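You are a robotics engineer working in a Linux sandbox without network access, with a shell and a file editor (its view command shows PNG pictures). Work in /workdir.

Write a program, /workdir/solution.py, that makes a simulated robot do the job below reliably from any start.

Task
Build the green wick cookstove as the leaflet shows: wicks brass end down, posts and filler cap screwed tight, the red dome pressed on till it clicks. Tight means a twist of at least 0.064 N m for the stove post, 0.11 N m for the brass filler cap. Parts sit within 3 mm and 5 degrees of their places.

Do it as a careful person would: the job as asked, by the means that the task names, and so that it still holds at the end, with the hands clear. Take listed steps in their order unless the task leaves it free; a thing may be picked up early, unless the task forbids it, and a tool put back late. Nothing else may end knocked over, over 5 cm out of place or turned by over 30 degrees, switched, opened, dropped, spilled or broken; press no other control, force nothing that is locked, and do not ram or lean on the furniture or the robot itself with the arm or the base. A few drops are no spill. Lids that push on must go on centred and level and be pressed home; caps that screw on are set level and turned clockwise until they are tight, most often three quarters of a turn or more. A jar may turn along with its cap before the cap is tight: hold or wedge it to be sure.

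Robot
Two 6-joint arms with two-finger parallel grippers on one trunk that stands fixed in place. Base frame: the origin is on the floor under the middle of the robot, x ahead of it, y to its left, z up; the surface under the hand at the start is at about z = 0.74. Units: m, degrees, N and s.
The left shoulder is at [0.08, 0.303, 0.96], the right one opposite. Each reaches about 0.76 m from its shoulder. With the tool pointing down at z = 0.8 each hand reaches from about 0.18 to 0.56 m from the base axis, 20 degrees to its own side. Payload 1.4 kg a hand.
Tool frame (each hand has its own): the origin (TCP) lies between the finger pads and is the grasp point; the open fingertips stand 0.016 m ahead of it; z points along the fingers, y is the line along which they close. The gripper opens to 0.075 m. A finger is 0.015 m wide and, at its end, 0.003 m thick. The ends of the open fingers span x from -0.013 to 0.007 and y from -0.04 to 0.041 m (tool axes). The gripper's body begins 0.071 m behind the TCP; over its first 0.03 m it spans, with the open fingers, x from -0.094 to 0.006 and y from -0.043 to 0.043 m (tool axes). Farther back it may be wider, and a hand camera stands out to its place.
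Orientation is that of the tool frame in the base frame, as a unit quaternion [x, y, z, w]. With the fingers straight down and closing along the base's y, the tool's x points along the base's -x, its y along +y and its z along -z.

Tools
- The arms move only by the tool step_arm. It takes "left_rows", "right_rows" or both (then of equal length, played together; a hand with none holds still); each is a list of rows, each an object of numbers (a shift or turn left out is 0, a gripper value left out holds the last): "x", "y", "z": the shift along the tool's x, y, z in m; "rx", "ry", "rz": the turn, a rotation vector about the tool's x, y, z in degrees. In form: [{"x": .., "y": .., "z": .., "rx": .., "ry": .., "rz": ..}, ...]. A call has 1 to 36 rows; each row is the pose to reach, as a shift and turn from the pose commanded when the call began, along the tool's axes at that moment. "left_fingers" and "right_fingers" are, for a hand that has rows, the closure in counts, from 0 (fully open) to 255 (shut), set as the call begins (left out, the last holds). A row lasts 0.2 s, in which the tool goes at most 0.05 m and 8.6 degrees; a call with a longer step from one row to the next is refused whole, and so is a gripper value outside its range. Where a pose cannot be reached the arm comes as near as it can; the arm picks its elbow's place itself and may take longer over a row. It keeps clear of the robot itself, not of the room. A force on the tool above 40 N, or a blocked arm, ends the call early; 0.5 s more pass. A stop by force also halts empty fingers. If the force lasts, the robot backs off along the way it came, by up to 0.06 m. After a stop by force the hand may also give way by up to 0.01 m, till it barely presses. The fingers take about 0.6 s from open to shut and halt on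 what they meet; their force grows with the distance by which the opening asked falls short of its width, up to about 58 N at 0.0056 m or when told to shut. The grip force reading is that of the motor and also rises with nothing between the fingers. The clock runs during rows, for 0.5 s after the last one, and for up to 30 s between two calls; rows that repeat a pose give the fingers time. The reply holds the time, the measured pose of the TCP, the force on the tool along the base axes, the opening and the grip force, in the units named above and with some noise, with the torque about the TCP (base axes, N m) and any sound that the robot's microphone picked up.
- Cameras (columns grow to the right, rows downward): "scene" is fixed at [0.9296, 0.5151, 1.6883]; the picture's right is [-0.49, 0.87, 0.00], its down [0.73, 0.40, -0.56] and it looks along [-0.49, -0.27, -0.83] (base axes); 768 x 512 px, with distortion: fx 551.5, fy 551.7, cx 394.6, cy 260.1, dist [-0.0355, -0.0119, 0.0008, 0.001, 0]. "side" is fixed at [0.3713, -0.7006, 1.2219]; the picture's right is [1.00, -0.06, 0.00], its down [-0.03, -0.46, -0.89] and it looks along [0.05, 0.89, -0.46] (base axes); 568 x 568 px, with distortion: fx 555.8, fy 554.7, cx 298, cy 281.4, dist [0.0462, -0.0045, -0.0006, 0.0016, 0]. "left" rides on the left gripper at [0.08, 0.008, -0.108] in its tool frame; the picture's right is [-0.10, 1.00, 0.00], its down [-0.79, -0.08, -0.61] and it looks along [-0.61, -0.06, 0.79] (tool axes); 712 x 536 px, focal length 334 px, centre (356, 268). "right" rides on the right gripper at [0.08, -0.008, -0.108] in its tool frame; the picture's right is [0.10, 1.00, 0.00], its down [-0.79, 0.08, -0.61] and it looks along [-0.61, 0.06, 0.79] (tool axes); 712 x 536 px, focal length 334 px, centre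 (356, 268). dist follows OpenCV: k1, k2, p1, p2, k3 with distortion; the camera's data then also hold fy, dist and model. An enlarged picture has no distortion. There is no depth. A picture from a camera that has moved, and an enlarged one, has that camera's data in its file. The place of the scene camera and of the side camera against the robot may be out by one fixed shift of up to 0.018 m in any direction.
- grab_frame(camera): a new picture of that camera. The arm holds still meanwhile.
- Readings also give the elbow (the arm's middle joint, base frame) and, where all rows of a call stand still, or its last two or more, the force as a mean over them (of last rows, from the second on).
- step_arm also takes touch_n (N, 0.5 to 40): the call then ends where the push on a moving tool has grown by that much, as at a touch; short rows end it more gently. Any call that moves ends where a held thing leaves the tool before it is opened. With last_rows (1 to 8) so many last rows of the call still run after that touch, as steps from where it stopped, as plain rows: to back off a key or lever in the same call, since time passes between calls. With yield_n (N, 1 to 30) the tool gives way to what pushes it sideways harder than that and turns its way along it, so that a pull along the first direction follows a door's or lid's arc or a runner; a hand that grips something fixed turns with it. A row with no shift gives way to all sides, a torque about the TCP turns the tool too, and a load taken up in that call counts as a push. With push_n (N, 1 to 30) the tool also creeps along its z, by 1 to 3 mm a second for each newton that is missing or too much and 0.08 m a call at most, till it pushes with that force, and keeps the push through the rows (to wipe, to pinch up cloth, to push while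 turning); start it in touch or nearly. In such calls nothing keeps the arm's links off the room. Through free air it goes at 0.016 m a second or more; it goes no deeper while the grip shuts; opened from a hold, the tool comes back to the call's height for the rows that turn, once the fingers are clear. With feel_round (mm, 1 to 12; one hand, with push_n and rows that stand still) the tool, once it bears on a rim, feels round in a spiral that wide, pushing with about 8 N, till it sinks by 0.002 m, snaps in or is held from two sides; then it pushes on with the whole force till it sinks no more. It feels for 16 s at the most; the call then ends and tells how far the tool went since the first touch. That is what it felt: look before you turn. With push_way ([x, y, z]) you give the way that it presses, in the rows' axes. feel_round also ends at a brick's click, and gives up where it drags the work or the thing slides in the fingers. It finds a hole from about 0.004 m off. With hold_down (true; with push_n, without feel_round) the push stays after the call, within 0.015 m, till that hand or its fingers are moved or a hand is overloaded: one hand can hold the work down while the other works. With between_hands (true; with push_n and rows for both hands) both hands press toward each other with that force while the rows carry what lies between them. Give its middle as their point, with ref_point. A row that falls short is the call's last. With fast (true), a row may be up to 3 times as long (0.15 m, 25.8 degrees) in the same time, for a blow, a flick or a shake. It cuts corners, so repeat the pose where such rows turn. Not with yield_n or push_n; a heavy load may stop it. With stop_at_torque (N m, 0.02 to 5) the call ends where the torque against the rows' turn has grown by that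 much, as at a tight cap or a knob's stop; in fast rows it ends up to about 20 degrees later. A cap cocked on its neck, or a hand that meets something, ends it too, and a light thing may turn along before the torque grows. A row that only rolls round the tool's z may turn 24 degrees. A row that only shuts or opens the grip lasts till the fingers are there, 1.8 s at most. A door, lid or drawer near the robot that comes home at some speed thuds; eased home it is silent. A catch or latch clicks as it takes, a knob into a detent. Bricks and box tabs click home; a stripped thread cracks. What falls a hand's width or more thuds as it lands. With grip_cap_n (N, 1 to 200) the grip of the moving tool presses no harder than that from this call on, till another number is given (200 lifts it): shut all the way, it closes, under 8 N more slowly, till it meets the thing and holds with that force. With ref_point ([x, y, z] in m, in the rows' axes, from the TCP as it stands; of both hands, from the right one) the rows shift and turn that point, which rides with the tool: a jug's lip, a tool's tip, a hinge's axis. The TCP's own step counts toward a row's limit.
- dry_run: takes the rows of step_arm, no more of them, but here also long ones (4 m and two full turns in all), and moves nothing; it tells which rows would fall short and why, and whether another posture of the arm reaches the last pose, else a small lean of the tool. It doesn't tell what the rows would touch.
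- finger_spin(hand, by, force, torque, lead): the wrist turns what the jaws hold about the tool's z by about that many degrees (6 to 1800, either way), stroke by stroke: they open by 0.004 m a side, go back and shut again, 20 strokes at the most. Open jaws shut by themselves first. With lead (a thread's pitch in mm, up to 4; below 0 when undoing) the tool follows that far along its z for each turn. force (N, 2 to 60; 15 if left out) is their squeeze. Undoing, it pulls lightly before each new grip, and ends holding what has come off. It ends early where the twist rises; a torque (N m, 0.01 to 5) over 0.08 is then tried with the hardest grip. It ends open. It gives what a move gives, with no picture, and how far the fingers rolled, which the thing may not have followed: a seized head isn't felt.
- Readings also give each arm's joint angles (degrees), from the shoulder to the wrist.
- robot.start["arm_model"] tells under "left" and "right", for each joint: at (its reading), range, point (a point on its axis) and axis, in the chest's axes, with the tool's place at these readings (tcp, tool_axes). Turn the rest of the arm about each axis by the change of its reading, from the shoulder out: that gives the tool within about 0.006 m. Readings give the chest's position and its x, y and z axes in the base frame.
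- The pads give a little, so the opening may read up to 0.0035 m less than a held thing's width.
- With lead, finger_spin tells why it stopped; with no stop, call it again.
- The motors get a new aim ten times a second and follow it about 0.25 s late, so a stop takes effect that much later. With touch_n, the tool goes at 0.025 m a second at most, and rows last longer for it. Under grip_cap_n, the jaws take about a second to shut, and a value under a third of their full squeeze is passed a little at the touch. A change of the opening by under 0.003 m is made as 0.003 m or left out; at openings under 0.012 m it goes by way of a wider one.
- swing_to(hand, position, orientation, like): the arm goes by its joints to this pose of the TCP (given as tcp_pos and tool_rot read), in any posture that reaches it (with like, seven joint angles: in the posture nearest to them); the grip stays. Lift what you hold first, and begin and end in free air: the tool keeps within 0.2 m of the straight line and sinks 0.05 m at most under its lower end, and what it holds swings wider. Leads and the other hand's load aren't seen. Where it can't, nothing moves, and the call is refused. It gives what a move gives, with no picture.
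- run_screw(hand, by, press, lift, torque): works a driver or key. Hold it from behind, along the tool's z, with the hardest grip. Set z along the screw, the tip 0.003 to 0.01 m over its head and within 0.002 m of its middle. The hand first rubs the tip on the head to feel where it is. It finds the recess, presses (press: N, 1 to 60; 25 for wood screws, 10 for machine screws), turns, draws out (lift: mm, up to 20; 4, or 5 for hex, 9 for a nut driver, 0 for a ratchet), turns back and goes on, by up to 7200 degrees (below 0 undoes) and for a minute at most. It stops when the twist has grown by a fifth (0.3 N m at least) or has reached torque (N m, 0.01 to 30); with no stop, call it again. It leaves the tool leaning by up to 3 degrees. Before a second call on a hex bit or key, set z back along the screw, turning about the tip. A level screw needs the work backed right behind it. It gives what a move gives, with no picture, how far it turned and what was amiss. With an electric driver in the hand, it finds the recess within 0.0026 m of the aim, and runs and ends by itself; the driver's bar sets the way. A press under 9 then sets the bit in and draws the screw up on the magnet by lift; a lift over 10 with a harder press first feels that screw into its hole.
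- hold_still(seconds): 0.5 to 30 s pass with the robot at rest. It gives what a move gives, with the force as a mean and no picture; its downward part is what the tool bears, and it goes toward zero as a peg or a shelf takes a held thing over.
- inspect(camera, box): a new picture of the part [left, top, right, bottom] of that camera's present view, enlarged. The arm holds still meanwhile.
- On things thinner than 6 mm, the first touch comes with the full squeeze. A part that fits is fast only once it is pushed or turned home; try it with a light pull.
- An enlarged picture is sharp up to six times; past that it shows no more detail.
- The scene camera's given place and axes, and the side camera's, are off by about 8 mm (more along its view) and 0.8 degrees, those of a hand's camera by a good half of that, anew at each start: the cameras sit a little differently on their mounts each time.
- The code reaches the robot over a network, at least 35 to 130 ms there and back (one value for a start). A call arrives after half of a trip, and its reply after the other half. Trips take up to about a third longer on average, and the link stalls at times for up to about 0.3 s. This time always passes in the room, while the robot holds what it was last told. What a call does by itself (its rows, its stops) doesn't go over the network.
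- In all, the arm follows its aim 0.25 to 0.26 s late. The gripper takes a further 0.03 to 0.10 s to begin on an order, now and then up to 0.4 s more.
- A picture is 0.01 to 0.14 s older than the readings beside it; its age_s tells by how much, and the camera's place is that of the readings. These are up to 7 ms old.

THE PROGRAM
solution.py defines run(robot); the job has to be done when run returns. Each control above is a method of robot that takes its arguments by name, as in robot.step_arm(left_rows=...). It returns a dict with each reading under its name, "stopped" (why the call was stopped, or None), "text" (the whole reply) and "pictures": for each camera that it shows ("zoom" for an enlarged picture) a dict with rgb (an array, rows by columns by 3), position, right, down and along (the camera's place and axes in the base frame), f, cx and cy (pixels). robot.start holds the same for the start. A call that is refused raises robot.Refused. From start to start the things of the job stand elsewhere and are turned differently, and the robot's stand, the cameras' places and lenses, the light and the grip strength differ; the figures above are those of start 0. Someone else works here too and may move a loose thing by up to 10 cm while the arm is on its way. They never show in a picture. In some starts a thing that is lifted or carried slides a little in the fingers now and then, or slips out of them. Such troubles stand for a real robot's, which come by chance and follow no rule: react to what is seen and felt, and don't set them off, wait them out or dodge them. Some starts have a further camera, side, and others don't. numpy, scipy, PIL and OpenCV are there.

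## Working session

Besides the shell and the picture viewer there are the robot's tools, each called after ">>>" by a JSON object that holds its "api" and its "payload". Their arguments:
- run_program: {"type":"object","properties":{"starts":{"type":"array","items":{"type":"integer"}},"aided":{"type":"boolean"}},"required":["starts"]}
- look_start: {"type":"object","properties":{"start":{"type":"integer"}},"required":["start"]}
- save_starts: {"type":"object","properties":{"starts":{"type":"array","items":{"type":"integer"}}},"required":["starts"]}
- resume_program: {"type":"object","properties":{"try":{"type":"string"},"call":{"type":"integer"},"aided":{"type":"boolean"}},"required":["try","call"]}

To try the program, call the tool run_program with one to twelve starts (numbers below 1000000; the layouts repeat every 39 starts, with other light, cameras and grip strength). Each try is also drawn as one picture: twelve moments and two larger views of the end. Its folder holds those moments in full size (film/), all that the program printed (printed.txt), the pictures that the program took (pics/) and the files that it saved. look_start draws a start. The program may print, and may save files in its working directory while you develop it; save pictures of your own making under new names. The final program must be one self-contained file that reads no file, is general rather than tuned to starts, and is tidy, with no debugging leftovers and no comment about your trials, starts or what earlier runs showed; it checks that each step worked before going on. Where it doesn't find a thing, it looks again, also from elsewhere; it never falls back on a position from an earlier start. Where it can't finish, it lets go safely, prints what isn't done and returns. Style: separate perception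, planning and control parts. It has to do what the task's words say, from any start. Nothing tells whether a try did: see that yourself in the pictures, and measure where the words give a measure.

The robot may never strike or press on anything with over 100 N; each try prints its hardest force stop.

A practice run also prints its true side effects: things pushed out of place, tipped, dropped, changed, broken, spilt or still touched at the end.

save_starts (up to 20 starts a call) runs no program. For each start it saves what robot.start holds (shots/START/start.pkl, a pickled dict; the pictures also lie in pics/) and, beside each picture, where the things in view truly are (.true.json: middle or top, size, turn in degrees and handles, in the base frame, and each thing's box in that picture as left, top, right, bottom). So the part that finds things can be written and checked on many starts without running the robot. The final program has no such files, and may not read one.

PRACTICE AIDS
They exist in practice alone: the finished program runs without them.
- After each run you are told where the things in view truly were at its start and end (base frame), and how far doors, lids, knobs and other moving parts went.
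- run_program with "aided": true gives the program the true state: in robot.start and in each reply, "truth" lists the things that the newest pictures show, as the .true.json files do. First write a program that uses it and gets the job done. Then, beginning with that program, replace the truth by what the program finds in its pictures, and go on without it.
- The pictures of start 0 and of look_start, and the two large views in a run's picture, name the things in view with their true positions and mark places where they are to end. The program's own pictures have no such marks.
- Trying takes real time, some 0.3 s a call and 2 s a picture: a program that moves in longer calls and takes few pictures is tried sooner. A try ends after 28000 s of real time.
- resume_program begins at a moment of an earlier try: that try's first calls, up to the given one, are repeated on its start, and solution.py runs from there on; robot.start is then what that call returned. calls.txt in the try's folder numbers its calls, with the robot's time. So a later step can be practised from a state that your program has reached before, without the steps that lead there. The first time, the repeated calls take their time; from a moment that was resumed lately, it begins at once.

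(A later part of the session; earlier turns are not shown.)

```bash
cd /workdir && cat src/staging.py src/job.py
```

```text
from planning import *

SHOULDERS = np.array([Kinematics(side).base[:2] for side in ('left', 'right')])


def lean_for(points, height, spare=0.015):
    """How far each of the two hands must lean to get over these points (x, y) at that height above the table, with stretch to spare."""
    kin, leans = Kinematics('left'), np.arange(0, 73, 4)
    out, _, down = np.array([tool_axes(0, lean) @ [kin.CRANK, 0, kin.WRIST + kin.HAND] for lean in leans]).T
    span = kin.UPPER + np.hypot(kin.FORE, kin.FORE_SIDE) - spare
    reach = kin.SHOULDER + out + np.sqrt(span ** 2 - (TABLE + height - down - kin.base[2]) ** 2)
    distance = np.linalg.norm(np.reshape(points, (-1, 2)) - SHOULDERS[:, None], axis=2)
    return np.interp(distance, reach, leans) + 300 * np.maximum(distance - reach[-1], 0)


def awkwardness(lean):
    return (np.maximum(lean - Reach.BEST_LEAN, 0) / 18) ** 2


def grip_height(model):
    return GRIPS[model].spots[0][2] * MM


def floor_balls(points, radius):
    return np.c_[points, np.full(len(points), TABLE + MM), np.full(len(points), radius)]


def spoke(at, turns):
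    """The point at (mm) of a thing, counted from its middle, when the thing has these turns."""
    return polar(np.hypot(*at) * MM, bearing(at) + turns).T


def swing_in(model, grip):
    """How a thing moves, in its own axes, when the fingers shut on it. Askew on a fin of the ring, they turn it their way."""
    x, y, _, heading = grip.spots[0]
    about = pose([x * MM, y * MM, 0])
    return turned(about, wrap(2 * (heading - bearing((x, y)))) / 2 * (model is RING)) @ inv(about)


class Tow:
    """A pull on a standing thing: the grip, the poses of the thing as first held and the small parts that it would run over."""

    def __init__(self, grip, poses, swept):
        self.grip, self.poses, self.swept = grip, poses, swept
        self.side = self.hold = None


class Layout:
    """Plans how to bring things to where the arms reach them well, on the stretch of table on which they were found."""
    SMALL = (DOME, CAP, SPREADER)
    DRAG_RADIUS = 0.075
    WAYS, LENGTHS = np.arange(0, 360, 10), np.arange(0, 0.301, 0.01)

    def __init__(self, things):
        self.things = things
        points = np.concatenate([outline(thing)[:, :2] for thing in things])
        self.edges = ConvexHull(np.r_[points, np.c_[np.full(len(points), points[:, 0].min()), points[:, 1]]]).equations
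        self.grid = np.array(list(itertools.product(*(np.arange(low, high, 0.02) for low, high in zip(points.min(axis=0), points.max(axis=0))))))

    def inset(self, points):
        """How far the points lie inside the known table."""
        return -(points @ self.edges[:, :2].T + self.edges[:, 2]).max(axis=1)

    def bulks(self, apart):
        return np.concatenate([TRUNK] + [bulks_at(o.model, o.pose) for o in self.things if not any(map(o.rides_on, apart))])

    def tank_effort(self, middles, turns):
        """How awkward the whole job is with the tank at these places."""
        total = 3 * (np.maximum(0.11 - self.inset(middles), 0) / 0.05) ** 2 + (np.maximum(0.42 - middles[:, 0], 0) / 0.02) ** 2
        total += (np.maximum(0.02 - self.inset(middles + spoke(PEG, turns)), 0) / 0.01) ** 2
        for model, (places, height, (_, _, rise, _)) in ASSEMBLY.items():
            part = next(o for o in self.things if o.model is model)
            taking = awkwardness(lean_for(part.pose[:2, 3], grip_height(model) + 0.05)) * (model not in self.SMALL)
            for at in places:
                points, level = middles + spoke(at, turns), height * MM + grip_height(model)
                behind = 0
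                if model in (DOME, CAP):
                    rays = points - SHOULDERS[:, None]
                    behind = 40 * ramp(np.sum(rays * (points - middles), axis=2) / np.linalg.norm(rays, axis=2), 0.035, 0.09)
                putting = awkwardness(lean_for(points, level + rise * MM) + behind * (model is DOME) / 4)
                cost = np.minimum(np.maximum(taking, putting), putting + (5 if model is RING else 2)).min(axis=0)
                if model is RING:
                    cost += cost ** 2 / 3
                if model in THREADS:
                    cost += awkwardness(lean_for(points, level, 0.04) + behind).min(axis=0)
                total += cost / np.sqrt(len(places))
        return total

    def ring_effort(self, middles, turns):
        return 3 * awkwardness(lean_for(middles, grip_height(RING), 0.05)).min(axis=0) + (np.maximum(0.1 - self.inset(middles), 0) / 0.02) ** 2

    def trails(self, start, at):
        """The middles and turns that a thing takes as its point at is pulled each way over each length. It follows like a trailer."""
        radius, turn = np.hypot(*at) * MM, bearing(start[:3, 0])
        skew = wrap(bearing(at) + turn - self.WAYS)[:, None]
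        fading = np.exp(-self.LENGTHS * radius / (radius ** 2 + self.DRAG_RADIUS ** 2))
        turns = (turn - skew + 2 * np.degrees(np.arctan(np.tan(np.radians(skew) / 2) * fading))).ravel()
        pulled = (polar(1, self.WAYS).T[:, None] * self.LENGTHS[:, None]).reshape(-1, 2)
        return start[:2, 3] + spoke(at, turn) + pulled - spoke(at, turns), turns, np.repeat(np.abs(skew) < 125, len(self.LENGTHS))

    def offers(self, thing, grip, effort):
        """The tows by one grip that leave the thing better placed, each with its cost."""
        swing = swing_in(thing.model, grip)
        middles, turns, steady = self.trails(thing.pose @ swing, grip.spots[0][:2])
        now = thing.pose[None, :2, 3], np.array([bearing(thing.pose[:3, 0])])
        shape = len(self.WAYS), len(self.LENGTHS)
        ever = lambda flags: np.logical_or.accumulate(flags.reshape(shape), axis=1).ravel()
        small = [o for o in self.things if o.model in self.SMALL and o.parent is None]
        bulks, radius = self.bulks([thing] + small), thing.model.bulks[0, 5] + 0.015 * (thing.model is RING)

        def gap(middles, turns):
            knob = gaps(bulks, floor_balls(middles + spoke(KNOB, turns), 0.014) + [0, 0, 0.07, 0]) if thing.model is TANK else 1.0
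            return np.minimum(gaps(bulks, floor_balls(middles, radius)), knob)

        least = np.minimum(0.012, gap(*now) - 0.002 + 0.15 * np.tile(self.LENGTHS, shape[0]))
        allowed = steady & ~ever(gap(middles, turns) < least) & (self.inset(middles) > 0.06)
        swept = {o: ever(gaps(bulks_at(o.model, o.pose), floor_balls(middles, radius)) < 0.02) for o in small}
        cost = effort(middles, turns) - effort(*now) + 0.3 * sum(swept.values()) + 0.002 * np.abs(wrap(turns - now[1]))
        poses = lambda k: [pose([*middles[i], TABLE], rot_z(turns[i])) @ inv(swing) for i in range(k - k % shape[1], k + 1)]
        for k in np.flatnonzero(allowed & (cost < -0.6)):
            yield cost[k], lambda k=k: Tow(grip, poses(k), [o for o in small if swept[o][k]])

    def tow(self, thing, reaches):
        """The tow that helps most, with the arm's side and its hold, or None. Reaches tells each side's reach without some things."""
        effort = self.tank_effort if thing.model is TANK else self.ring_effort
        small = [o for o in self.things if o.model in self.SMALL]
        options = []
        for grip in HITCHES[thing.model]:
            holds = sorted(((cost, side, hold) for side, reach in reaches(small).items() for cost, hold in reach.grasps(thing.pose, grip)), key=lambda option: option[0])
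            options += [(cost + 0.2 * holds[0][0], make, holds) for cost, make in self.offers(thing, grip, effort) if holds]
        for _, make, holds in sorted(options, key=lambda option: option[0])[:400]:
            tow = make()
            around = reaches([thing] + tow.swept)
            rated = ((cost + around[side].strain(tow.poses[-1] @ hold, 0.03), side, hold) for cost, side, hold in holds)
            for cost, side, hold in sorted(rated, key=lambda option: option[0])[:6]:
                costs = (around[side].strain(t @ hold, 0) + around[side].crowding(t @ hold, 0.03, tow.grip.opening) for t in tow.poses[::-4] + tow.poses)
                if cost < holds[0][0] + 3 and np.inf not in costs:
                    tow.side, tow.hold = side, hold
                    return tow
        return None

    def spots(self, part, goal, rise, trail=()):
        """Free places on the table for a part, off the tank's trail, best first for bringing it there and later on to the goal."""
        model, grid = part.model, self.grid
        level = grip_height(model)
        radius = max(model.radius, part.fallen * model.height / 2)
        gap = gaps(np.concatenate([self.bulks([part])] + [bulks_at(TANK, t) for t in trail]), floor_balls(grid, radius))
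        here, there = (awkwardness(lean_for(points, level + 0.04)) for points in (part.pose[:2, 3], grid))
        last = awkwardness(lean_for(goal[:2, 3], goal[2, 3] - TABLE + level + rise))
        cost = np.maximum(here, there).min(axis=0) + np.maximum(there, last).min(axis=0) + (0.025 / np.maximum(gap, MM)) ** 2
        cost += np.linalg.norm(grid - part.pose[:2, 3], axis=1) + 30 * np.maximum(0.36 - grid[:, 0], 0)
        free = np.flatnonzero((gap > 0.02) & (self.inset(grid) > radius + 0.005))
        return [Seat(None, pose([*grid[k], TABLE])) for k in free[np.argsort(cost[free])][:24:3]]


class Righting:
    """Plans how a fallen part is stood up: a long one in one of the seats, a squat one by letting it tip onto its foot.
    A move consists of its cost, the arm's side, the hold, and a seat or else the tool's pose for letting go."""
    HEADINGS = range(0, 360, 15)

    def __init__(self, part, seats, spots, reaches):
        self.model, self.grip, self.reaches = part.model, GRIPS[part.model], reaches
        self.start, self.spots = rolled(part.pose), [spot.pose[:3, 3] for spot in spots]
        ends = (self.end(side, hold, seats) for side in reaches for hold in scoops(self.model, [0], range(-60, -9, 5)))
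        self.ends = [end for end in ends if end[0] < np.inf]

    def best(self, side, hold, places):
        return self.reaches[side].best([place @ hold for place in places], 0.03, self.grip.opening)

    def end(self, side, hold, seats):
        """The cheapest move that stands the part up with that hold."""
        if self.model in Layout.SMALL:
            options = [(cost + tilt / 15, t) for tilt in (10, 20, 30) for cost, t in
                       [self.best(side, hold, [tipped(self.model, spot + 0.002 * UP, heading, tilt) for spot in self.spots[:5] for heading in self.HEADINGS])]]
        else:
            options = [(self.reaches[side].at(seat.pose, hold, self.grip, seat.rise)[0], seat) for seat in seats]
        cost, goal = min(options, key=lambda option: option[0])
        return cost, side, hold, goal

    def direct(self, place):
        """The cheapest move that stands the part up when it lies at that place."""
        moves = ((cost + self.best(side, hold, [place])[0], side, hold, goal) for cost, side, hold, goal in self.ends)
        return min(moves, key=lambda move: move[0], default=(np.inf,))

    def relays(self):
        """The moves that lay the part down where it can be stood up from."""
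        takes = sorted(((self.best(side, hold, [self.start])[0], side, hold) for side in self.reaches
                        for hold in scoops(self.model, [0, 180], range(-30, 61, 6))), key=lambda take: take[0])
        for bed in (tipped(self.model, spot, heading) for spot in self.spots for heading in self.HEADINGS[::2]):
            onward = self.direct(bed)[0]
            for cost, side, hold in takes[:10] if onward < np.inf else ():
                yield onward + cost + self.best(side, hold, [bed])[0], side, hold, bed @ hold

    def move(self):
        """The next move. Its cost is infinite if there is none."""
        direct = self.direct(self.start)
        return direct if direct[0] < 8 else min([direct, *self.relays()], key=lambda move: move[0])
from fitter import *
from contextlib import suppress


class Job:
    """Builds the stove in the leaflet's order."""
    AWKWARD = 3.0

    def __init__(self, robot):
        self.cell = Cell(robot)
        self.fitter = Fitter(self.cell)
        self.seats, self.done = {}, []

    def free_seats(self, model):
        return [seat for seat in self.seats[model] if not any(part.seat is seat for part in self.cell.things(model))]

    def next_pair(self, model):
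        """The next part of that kind and its seat: the part nearest to the arm on its side, and the seat farthest from it."""
        parts = [part for part in self.cell.things(model) if part not in self.done]
        shoulder = min((arm.kin.base for arm in self.cell.arms), key=lambda base: np.linalg.norm(base - parts[0].pose[:3, 3]))
        away = lambda frame: np.linalg.norm((frame.pose[:3, 3] - shoulder)[:2])
        return min(parts, key=away), max(self.free_seats(model), key=away)

    def to_do(self):
        every = [model for model, (places, _, _) in ASSEMBLY.items() for _ in places]
        return every[len(self.done):]

    def stopover(self, part, spots, onward=lambda spot: 0.0):
        """The best of the spots to set a part down at, counting the onward cost from there, or None."""
        best = np.inf, None
        for spot in spots:
            if best[0] > 1.5:
                best = min(best, (self.fitter.plan(part, spot)[0] + onward(spot), spot), key=lambda option: option[0])
        return best[1]

    def clear_away(self, part, trail):
        """Moves a small part off the tank's trail."""
        seat = self.seats[part.model][0]
        spot = self.stopover(part, self.cell.layout.spots(part, trail[-1] @ seat.local, seat.rise, trail))
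        if spot is None:
            raise Trouble(f'there is no room for the {part.model.name}')
        debug('STAGE', part.model.name, spot.pose[:2, 3])
        self.fitter.move(part, spot)

    def draw_near(self, thing):
        """Tows the thing once, if that helps, or first clears a small part out of its way. Tells whether there was anything to do."""
        tow = self.cell.layout.tow(thing, self.cell.reaches)
        if tow is not None and tow.swept:
            self.clear_away(tow.swept[0], tow.poses)
        elif tow is not None:
            debug('TOW', thing.model.name, tow.side, np.round(tow.grip.spots[0][:2]), round(np.degrees(np.arccos(-tow.hold[2, 2]))), [(t[:2, 3], round(bearing(t[:3, 0]))) for t in (tow.poses[0], tow.poses[-1])])
            self.fitter.tow(thing, tow)
        return tow is not None

    def arrange(self):
        """Brings the tank to where the arms work well on it."""
        tank = self.cell.tank
        for _ in range(10):
            if not self.fitter.persist(tank, lambda: self.draw_near(tank)):
                break

    def tow_ring(self):
        """Tows the pot ring nearer while it is awkward to take and there is a way to do so."""
        ring = self.cell.things(RING)[0]
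        for _ in range(3):
            if self.fitter.plan(ring, self.seats[RING][0])[0] < self.AWKWARD or not self.fitter.persist(ring, lambda: self.draw_near(ring)):
                break

    def fetch(self, part, seat):
        """Brings a part nearer if it is awkward to take to its seat in one go. A post stops over on another stud."""
        direct = self.fitter.plan(part, seat)[0]
        if direct > self.AWKWARD and part.model is not WICK:
            onward = lambda spot: self.fitter.plan(part, seat, spot)[0]
            spots = self.free_seats(POST) if part.model is POST else self.cell.layout.spots(part, seat.pose, seat.rise)
            spot = self.stopover(part, spots, onward)
            if spot is not None and onward(spot) < direct - 1.5:
                debug('STAGE', part.model.name, spot.pose[:2, 3])
                self.fitter.move(part, spot)

    def if_possible(self, step, *arguments):
        """Does a step that only makes the job easier. If it fails, the job goes on without it."""
        try:
            step(*arguments)
        except Trouble:
            self.clear_hands()

    def assemble(self):
        for model in self.to_do():
            debug('checkpoint', model.name, self)
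            if model in (POST, RING):
                self.if_possible(self.tow_ring)
            part, seat = self.next_pair(model)
            self.if_possible(self.fetch, part, seat)
            self.fitter.fit(part, seat)
            self.done.append(part)
            debug('truth', model.name)

    def set_aside(self, arm):
        """Puts down what the hand still holds: where it was taken from, or on a free spot of the table."""
        part = arm.load
        for seat in [part.seat] + self.cell.layout.spots(part, part.pose, 0.03):
            with suppress(Trouble):
                if arm.load is part:
                    self.fitter.place(arm, seat)

    def clear_hands(self):
        """Leaves both hands empty, open and clear of the work."""
        for arm in self.cell.arms:
            if arm.load is not None and arm.load.model is not TANK and arm.holds():
                self.set_aside(arm)
            with suppress(Trouble):
                if arm.grip is not None:
                    arm.open(arm.grip.opening)
                    arm.lift(0.05)
                self.cell.park(arm)

    def run(self):
        try:
            self.cell.survey()
            self.seats = {model: seats_on(self.cell.tank, model) for model in ASSEMBLY}
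            debug('checkpoint', 'arrange', self)
            self.if_possible(self.arrange)
            self.assemble()
        except Exception as trouble:
            debug('exception', trouble)
            print(f'Stopped because {trouble}. Not done:', ', '.join(model.name for model in self.to_do()))
        self.clear_hands()


def run(robot):
    Job(robot).run()
```

```bash
cd /workdir && cat src/planning.py src/arm.py
```

```text
from room import *
from copy import copy


def turned(t, degrees):
    """The pose turned about its own upright axis."""
    return t @ pose(axes=rot_z(degrees))


def standing(t):
    """The pose set upright on the table."""
    return pose([t[0, 3], t[1, 3], TABLE], rot_z(bearing(t[:3, 0])))


def rolled(t):
    """The pose of a fallen part, turned about its own axis till its y axis is level."""
    return pose(t[:3, 3], rot_z(bearing(t[:3, 2])) @ rot([0, np.arccos(t[2, 2]), 0]))


class Grip:
    """How a part is taken (mm, N). Each spot is a point of the part that comes to lie at the pad's point, and the fingers'
    heading there. The part looks the same after any of the turns."""

    def __init__(self, spots, thickness, opening, force, pad=(0, 0, 0), turns=range(0, 360, 10)):
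        self.spots, self.force, self.turns = spots, force, turns
        self.thickness, self.opening, self.pad = thickness * MM, opening * MM, np.array(pad) * MM

    def holds(self, lean):
        """The tool's poses in the part's axes."""
        return [pose(np.array(point) * MM - axes @ self.pad, axes) for *point, heading in self.spots for axes in [tool_axes(heading, lean)]]


TIP, PAD, EDGE, CORNER = (1.5, 0, 10), (0, 0, 6), (5, 0, 6), (5, 0, 14)
GRIPS = {DOME: Grip([(0, 0, 11.5, 0)], 21, 34, 58, TIP),
         CAP: Grip([(0, 0, 11.5, 0)], 28.2, 36, 30, TIP),
         WICK: Grip([(0, 0, 62, 0)], 7.8, 20, 15, PAD),
         INNER: Grip([(0, 0, 57, 0)], 57.4, 70, 20, PAD),
         SPREADER: Grip([(0, 0, 21.5, 0)], 13.8, 28, 25, TIP),
         OUTER: Grip([(0, side * 46, 75, 0) for side in (1, -1)], 2.5, 14, 58, EDGE),
         POST: Grip([(0, 0, height, 0) for height in (100, 125)], 14, 26, 50),
         SHIELD: Grip([(0, side * 59.2, 90, 0) for side in (1, -1)], 2.5, 14, 58, EDGE),
         RING: Grip([(*polar(54, FINS[0]), 15, FINS[0] + way) for way in (0, 180)], 4.6, 22, 58, TIP, (0, 120, 240))}
# The ring's grip from outside, which leaves its other fins free for the other hand.
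PASSING_GRIP = Grip(GRIPS[RING].spots[1:], 4.6, 22, 58, TIP, GRIPS[RING].turns)
# How far from its foot (mm) a fallen part may be taken.
SCOOPS = {DOME: (11,), CAP: (9,), WICK: (62, 52, 42, 22), POST: (125, 100, 70, 40)}
# The spots by which heavy or far things are towed over the table.
HITCHES = {TANK: [Grip([(*at, 60.8, heading) for heading in range(0, 360, 15)], thickness, thickness + 14, 58, CORNER)
                  for at, thickness in [(NECK, 20.4), (PEG, 11.7)] + [(stud, 4.9) for stud in STUDS]],
           RING: [Grip([(*polar(94, fin), 15, fin + way)], 4.6, 26, 58, CORNER) for fin in FINS for way in (0, 156, 168, 180, 192, 204)]}


def scoops(model, ways, leans):
    """Holds on a lying part with the fingertips just clear of what it lies on. They lean toward its top (way 0) or foot (180)."""
    rest = tipped(model, np.zeros(3), 0)
    for height, way, lean in itertools.product(SCOOPS[model], ways, leans):
        t = pose(apply(rest, height * MM * UP), tool_axes(way, lean)) @ pose(-MM * np.array(TIP))
        tips = finger_balls(0)[finger_balls(0)[:, 2] > 0.015, :3]
        yield inv(rest) @ raised(t, max(0.0, 1.3 * MM - apply(t, tips)[:, 2].min()))


class Seat:
    """A place for a part's foot, on a thing or on the table. Counted from there (mm), the part comes to rest at the height rest,
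    meets the seat's mouth at the height depth and is free to go sideways at the height rise. It has that much play."""

    def __init__(self, parent, local, rest=0.0, depth=0.0, rise=30.0, play=2.0):
        self.parent, self.local = parent, local
        self.rest, self.depth, self.rise, self.play = np.array([rest, depth, rise, play]) * MM

    @property
    def pose(self):
        return self.local if self.parent is None else self.parent.pose @ self.local

    def shifted(self, by):
        """The same seat that far aside (mm)."""
        other = copy(self)
        other.local = self.local @ pose(np.r_[by, 0] * MM)
        return other

    def turn(self, t):
        """How far a part at pose t is turned against the seat."""
        return bearing((inv(self.pose) @ t)[:3, 0])

    def miss(self, t):
        """How far a part at pose t is off the axis and above the seat (m), and how much it tilts (degrees)."""
        d = inv(self.pose) @ t
        return np.hypot(*d[:2, 3]), d[2, 3], np.degrees(np.arccos(min(1.0, d[2, 2])))

    def takes(self, part, within=2.7 * MM):
        """Whether the part stands in the seat, or on its thread. Any place on the table will do."""
        aside, height, tilt = self.miss(part.pose)
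        highest = self.rest + 2.5 * MM if part.model in THREADS else 2.2 * MM
        return self.parent is None or aside < within and -2.2 * MM < height < highest and tilt < 4


# For each part in the leaflet's order: its places on the tank, their height, and rest, depth, rise and play of its seats.
ASSEMBLY = {DOME: ([PEG], 55.3, (3.0, 9, 26, 0.3)),
            CAP: ([NECK], 55.5, (4.0, 11.7, 30, 0.3)),
            WICK: (TUBES, 55, (0, 46, 66, 0.3)),
            INNER: ([(0, 0)], 95, (0, 30, 48, 1.5)),
            SPREADER: ([(0, 0)], 152, (0, 8, 26, 1.5)),
            OUTER: ([(0, 0)], 95, (0, 30, 98, 1.5)),
            POST: (STUDS, 55.3, (2.6, 11.7, 31, 0.3)),
            SHIELD: ([(0, 0)], 95, (0, 6, 128, 1.0)),
            RING: ([(0, 0)], 197.3, (0, 14, 32, 1.0))}
# For the parts that are screwed on: the twist that counts as tight (N m) and about how far they turn till then (degrees).
THREADS = {CAP: (0.11, 750), POST: (0.064, 1100)}


def seats_on(tank, model):
    places, height, measures = ASSEMBLY[model]
    return [Seat(tank, pose(np.r_[at, height] * MM), *measures) for at in places]


class Reach:
    """Judges where one arm can hold things, among what stands in the room. Costs are infinite for what cannot be done."""
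    BEST_LEAN = 17

    def __init__(self, tool, room):
        self.tool, self.kin, self.room = tool, tool.kin, room

    def strain(self, t, rise):
        """The cost of the arm's posture at t and that much above it."""
        mover = Mover(self.tool, 0)
        slack = min(mover.stretch(t), mover.stretch(raised(t, rise)))
        if slack < 0.003:
            return np.inf
        q = self.kin.inverse(t)[0]
        return (0.012 / slack) ** 2 / 4 + (q[5] / 55) ** 2 + (q[4] / 40) ** 2

    def crowding(self, t, rise, opening):
        """The cost of what stands near the hand at t and on its way up from there, and of what blocks its camera's view."""
        mover = Mover(self.tool, opening)
        if mover.clearance(self.room, t) < 0.5 * MM:
            return np.inf
        least = min(mover.clearance(self.room, raised(t, h)) for h in np.arange(0.005, rise + 0.02, 0.02))
        sightline = np.c_[np.linspace(apply(t, CAMERA) + 0.015 * UP, t[:3, 3], 12)[:-3], np.zeros(9)]
        return np.inf if least < 1.5 * MM else (4 * MM / least) ** 2 + 1.5 * (self.room.clearance(sightline) < 0.004)

    def best(self, poses, rise, opening):
        """The least cost among the poses, and that pose."""
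        best = np.inf, None
        for strain, t in sorted(((self.strain(t, rise), t) for t in poses), key=lambda option: option[0]):
            if strain >= best[0]:
                break
            best = min(best, (strain + self.crowding(t, rise, opening), t), key=lambda option: option[0])
        return best

    def at(self, part, hold, grip, rise):
        """The least cost of having that hold on a part at that pose, and the tool's pose."""
        return self.best([turned(part, turn) @ hold for turn in grip.turns], rise, grip.opening)

    def carry(self, grip, stations):
        """The cheapest hold that serves at all stations (a part's pose and the rise from it): the cost and the tool's poses."""
        best = np.inf, None
        for lean in sorted(range(0, 80, 4), key=lambda lean: abs(lean - self.BEST_LEAN)):
            for hold in grip.holds(lean):
                cost, poses = ((lean - self.BEST_LEAN) / 18) ** 2, []
                for part, rise in stations:
                    more, t = self.at(part, hold, grip, rise) if cost < best[0] else (np.inf, None)
                    cost, poses = cost + more, poses + [t]
                best = min(best, (cost, poses), key=lambda option: option[0])
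        return best

    def meeting(self, other, model, held, seat):
        """Where this arm best passes a part, on which it has that hold, to the other arm, which is to bring it to the seat:
        the part's pose there and the other arm's hold, or None."""
        grip, options = GRIPS[model], []
        holds = [(cost + lean / 40, turned(np.eye(4), turn) @ hold) for lean in (20, 28, 36, 46, 56) for hold in grip.holds(lean)
                 for cost in [other.at(seat.pose, hold, grip, seat.rise)[0]] if cost < np.inf for turn in grip.turns]
        for x, y, z, turn in itertools.product((0.36, 0.42, 0.48), (-0.12, -0.04, 0.04), (0.12, 0.19, 0.26), range(0, 360, 20)):
            place = pose([x, y, TABLE + z], rot_z(turn))
            cost = self.strain(place @ held, 0.05) + 3 * z - 3 * x
            if cost < 1 and self.room.clearance(carry_balls(place, skin(model))) > 0.025:
                options += [(cost + more + other.strain(place @ hold, 0.07), place, hold) for more, hold in holds]
        for cost, place, hold in sorted(options, key=lambda option: option[0]):
            mine, its = place @ held, place @ hold
            if cost < np.inf and self.crowding(mine, 0.05, grip.opening) + other.crowding(its, 0.07, 0.05) < 0.3:
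                beside = Room([arm_bulks(self.kin, mine, grip.opening)])
                if min(Mover(other.tool, 0.05).clearance(beside, raised(its, height)) for height in (0, 0.07)) > 0.005:
                    return place, hold
        return None

    def grasps(self, part, grip):
        """The holds that can be had on a thing as it stands, each with its cost."""
        options = [(((lean - self.BEST_LEAN) / 18) ** 2 + self.strain(part @ hold, 0.03), hold) for lean in range(11, 72, 4) for hold in grip.holds(lean)]
        return [(cost, hold) for strain, hold in options if strain < np.inf
                for cost in [strain + self.crowding(part @ hold, 0.03, grip.opening) / 4] if cost < np.inf]

    def stroke(self, part, hold, opening, gap, most=120):
        """The widest turn about a standing part's axis that keeps that gap to all else: the turns at its start and its clockwise end."""
        mover = Mover(self.tool, opening)
        turns = np.arange(-120, 121, 5) + wrap(bearing(part[:3, 3] - self.kin.base) + 90 - bearing((part @ hold)[:3, 1]))
        free = [self.strain(t, 0.005) < 5 and mover.clearance(self.room, raised(t, 0.004)) > gap and mover.clearance(self.room, t) > 0
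                for turn in turns for t in [turned(part, turn) @ hold]]
        runs = [list(run) for ok, run in itertools.groupby(range(len(turns)), free.__getitem__) if ok]
        run = turns[max(runs, key=len)] if runs else turns[:1]
        spare = max(0, run[-1] - run[0] - most) / 2
        return run[-1] - spare, run[0] + spare

    def twist(self, part, grip):
        """The best hold for screwing a standing part: its cost, the hold, and the turns at the start and the end of a stroke."""
        options = [(1.5 * lean + end - start + risk + 1e3 * (start - end < 25), hold, start, end) for lean in range(14, 56, 5)
                   for hold in grip.holds(lean) for gap, risk in ((5.5 * MM, 0), (3.5 * MM, 70))
                   for start, end in [self.stroke(part, hold, grip.opening, gap)]]
        return min(options, key=lambda option: option[0])
from staging import *


class Trouble(Exception):
    """A step cannot be done as things stand."""


def take_picture(robot, camera, box=None):
    """The camera's picture, or that part of it enlarged."""
    if box is None:
        return Picture(robot.grab_frame(camera=camera)['pictures'][camera])
    return Picture(robot.inspect(camera=camera, box=[int(v) for v in box])['pictures']['zoom'])


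class Arm:
    """Moves one arm. Poses are where the tool truly is, as far as that is known, unless they are called commands."""
    OPEN = 0.075
    STIFFNESS = np.array([300.0, 240.0, 200.0, 35.0, 14.0, 9.0])

    def __init__(self, robot, side, belief):
        self.robot, self.side, self.belief, self.kin = robot, side, belief, Kinematics(side)
        self.mount, self.lens = self.kin.camera_mount(), Picture(robot.start['pictures'][side])
        start = self.lens.given @ inv(self.mount)
        hanging = pose(start[:3, 3], tool_axes(0, 0))
        self.command = hanging if np.linalg.norm(offset(start, hanging)) < np.radians(1.5) else start
        self.tool = Tool(self.kin, self.kin.inverse(start)[0])
        belief.enrol(self.tool, self.tool.covariance())
        self.camera = belief.enrol(Frame(self.mount, self.tool), spread(4.5, 0.4))
        self.load = self.grip = self.watching = None
        self.rested = True
        self.take(robot.start)

    def take(self, reply):
        value = lambda name: reply[f'{self.side}_{name}']
        self.reads(pose(value('tcp_pos'), self.kin.forward(self.kin.from_readings(value('joint angles')))[:3, :3]))
        self.width, self.force, self.torque = value('grip_width'), np.array(value('wrist_force')), np.array(value('ft_torque'))
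        self.stopped, self.text = reply.get('stopped'), reply.get('text', '')

    def reads(self, t):
        self.read = t
        self.belief.moved(self.tool, self.kin.inverse(t)[0])

    @property
    def pose(self):
        return self.tool.pose

    def mover(self, width=None, load=None):
        return Mover(self.tool, self.width if width is None else width, load)

    def as_read(self, t):
        """The pose that the readings give when the tool truly is at t."""
        return self.kin.forward(self.tool.reading(t))

    def play(self, commands, opening=None, **options):
        """One call that takes the tool through these commands. Tells whether it ran to its end."""
        steps = [offset(self.command, t) * [1, 1, 1, *np.degrees([1, 1, 1])] for t in commands]
        options[f'{self.side}_rows'] = [dict(zip(('x', 'y', 'z', 'rx', 'ry', 'rz'), map(float, step))) for step in steps]
        if opening is not None:
            options[f'{self.side}_fingers'] = int(round(255 * (1 - min(opening, self.OPEN) / self.OPEN)))
        try:
            self.take(self.robot.step_arm(**options))
        except self.robot.Refused as refusal:
            raise Trouble(f'the {self.side} arm refused a move ({refusal})')
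        whole = not self.stopped and 'out of reach' not in self.text
        self.rested = len(commands) > 3 and all(np.allclose(t, commands[-1]) for t in commands[-4:])
        self.command = commands[-1] if whole else self.read
        if self.load is not None and not self.holds():
            raise Trouble(f'the {self.load.model.name} slipped out of the fingers')
        return whole

    def holds(self):
        """Whether the fingers stand as far apart as they should in their grip. On a thin wall they may read as shut."""
        return self.grip.thickness - 0.0042 < self.width < self.grip.thickness + 0.0035 and 'left the tool' not in self.text

    def follow(self, commands, pace=0.046, swing=8.2, rest=0, opening=None, **options):
        """Goes along the commands in rows of at most that many metres and degrees, and slowly where the joints' errors change."""
        stops = [self.command] + list(commands)
        steps = [offset(a, b) for a, b in zip(stops, stops[1:])]
        drifts = np.abs(np.diff([self.tool.drift(self.kin.inverse(t)[0]) for t in stops], axis=0)).max(axis=1)
        marks = np.cumsum([0] + [max(np.linalg.norm(step[:3]) / pace, np.degrees(np.linalg.norm(step[3:])) / swing, drift, 1e-6)
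                                 for step, drift in zip(steps, drifts)])
        count = int(np.ceil(marks[-1]))
        places = np.interp(marks[-1] * np.arange(1, count + 1) / count, marks, np.arange(len(stops)))
        rows = [blend(stops[k], stops[k + 1], place - k) for place in places for k in [min(int(place), len(steps) - 1)]] + stops[-1:] * rest
        return all(self.play(rows[k:k + 36], opening, **options) for k in range(0, len(rows), 36))

    def go(self, *targets, **options):
        return self.follow([self.as_read(t) for t in targets], **options)

    def shift(self, a, b):
        """The command that moves the joints as they differ between poses a and b."""
        return self.kin.forward(self.kin.inverse(self.command)[0] + self.tool.reading(b) - self.tool.reading(a))

    def creep(self, aim, target, pace=0.004, **options):
        """Goes on from the last aim to the target and makes up most of what it fell short by."""
        start = blend(aim, self.pose, 0.65)
        return self.follow([self.shift(start, blend(start, target, share)) for share in (0.25, 0.5, 0.75, 1)], pace, **options)

    def descend(self, drop, *plumbs, pace=0.006):
        """Goes down by drop and meanwhile most of the way to each of the plumbs, which are poses at the present height."""
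        now = self.pose
        stops = [blend(now, plumb, 0.65) for plumb in plumbs]
        return self.follow([self.shift(now, raised(t, -drop * (k + 1) / len(stops))) for k, t in enumerate(stops)], pace)

    def lift(self, height, pace=0.01):
        """Goes straight up by that much, or as far as the arm reaches."""
        return self.creep(self.pose, self.mover().column(self.pose, self.pose[2, 3] + height + 0.003), pace)

    def settle(self, target, point=(0, 0, 0), within=0.5 * MM, tries=8):
        """Works the tool against the joints' friction till that point of it is where the target has it."""
        for _ in range(tries):
            miss = apply(target, point) - apply(self.pose, point)
            if np.hypot(*miss[:2]) < within and abs(miss[2]) < 2 * within:
                return True
            self.play([blend(self.command, self.shift(self.pose, target), 0.8)])
        return False

    def loaded(self, t, point, force):
        """The command under which the tool, held at t, puts that force on a point in the base frame."""
        points, axes, _ = self.kin.frames(self.kin.inverse(t)[0])
        return self.kin.forward(self.tool.reading(t) + np.degrees(np.cross(axes, point - points) @ force / self.STIFFNESS))

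    def shut(self, grip, harder=1.0):
        """Takes that grip. Tells whether the fingers met what they should."""
        self.grip = grip
        self.play([self.command] * 4, 0.0, grip_cap_n=grip.force * harder)
        return self.holds()

    def open(self, opening):
        self.load = self.grip = None
        self.play([self.command], opening, grip_cap_n=200)

    def picture(self, box=None):
        """The hand camera's picture. A stretched arm is first given time to come to rest."""
        if not self.rested and self.tool.q[2] < 50:
            self.play([self.command] * 4)
        picture = take_picture(self.robot, self.side, box)
        self.reads(picture.given @ inv(self.mount))
        return picture
```

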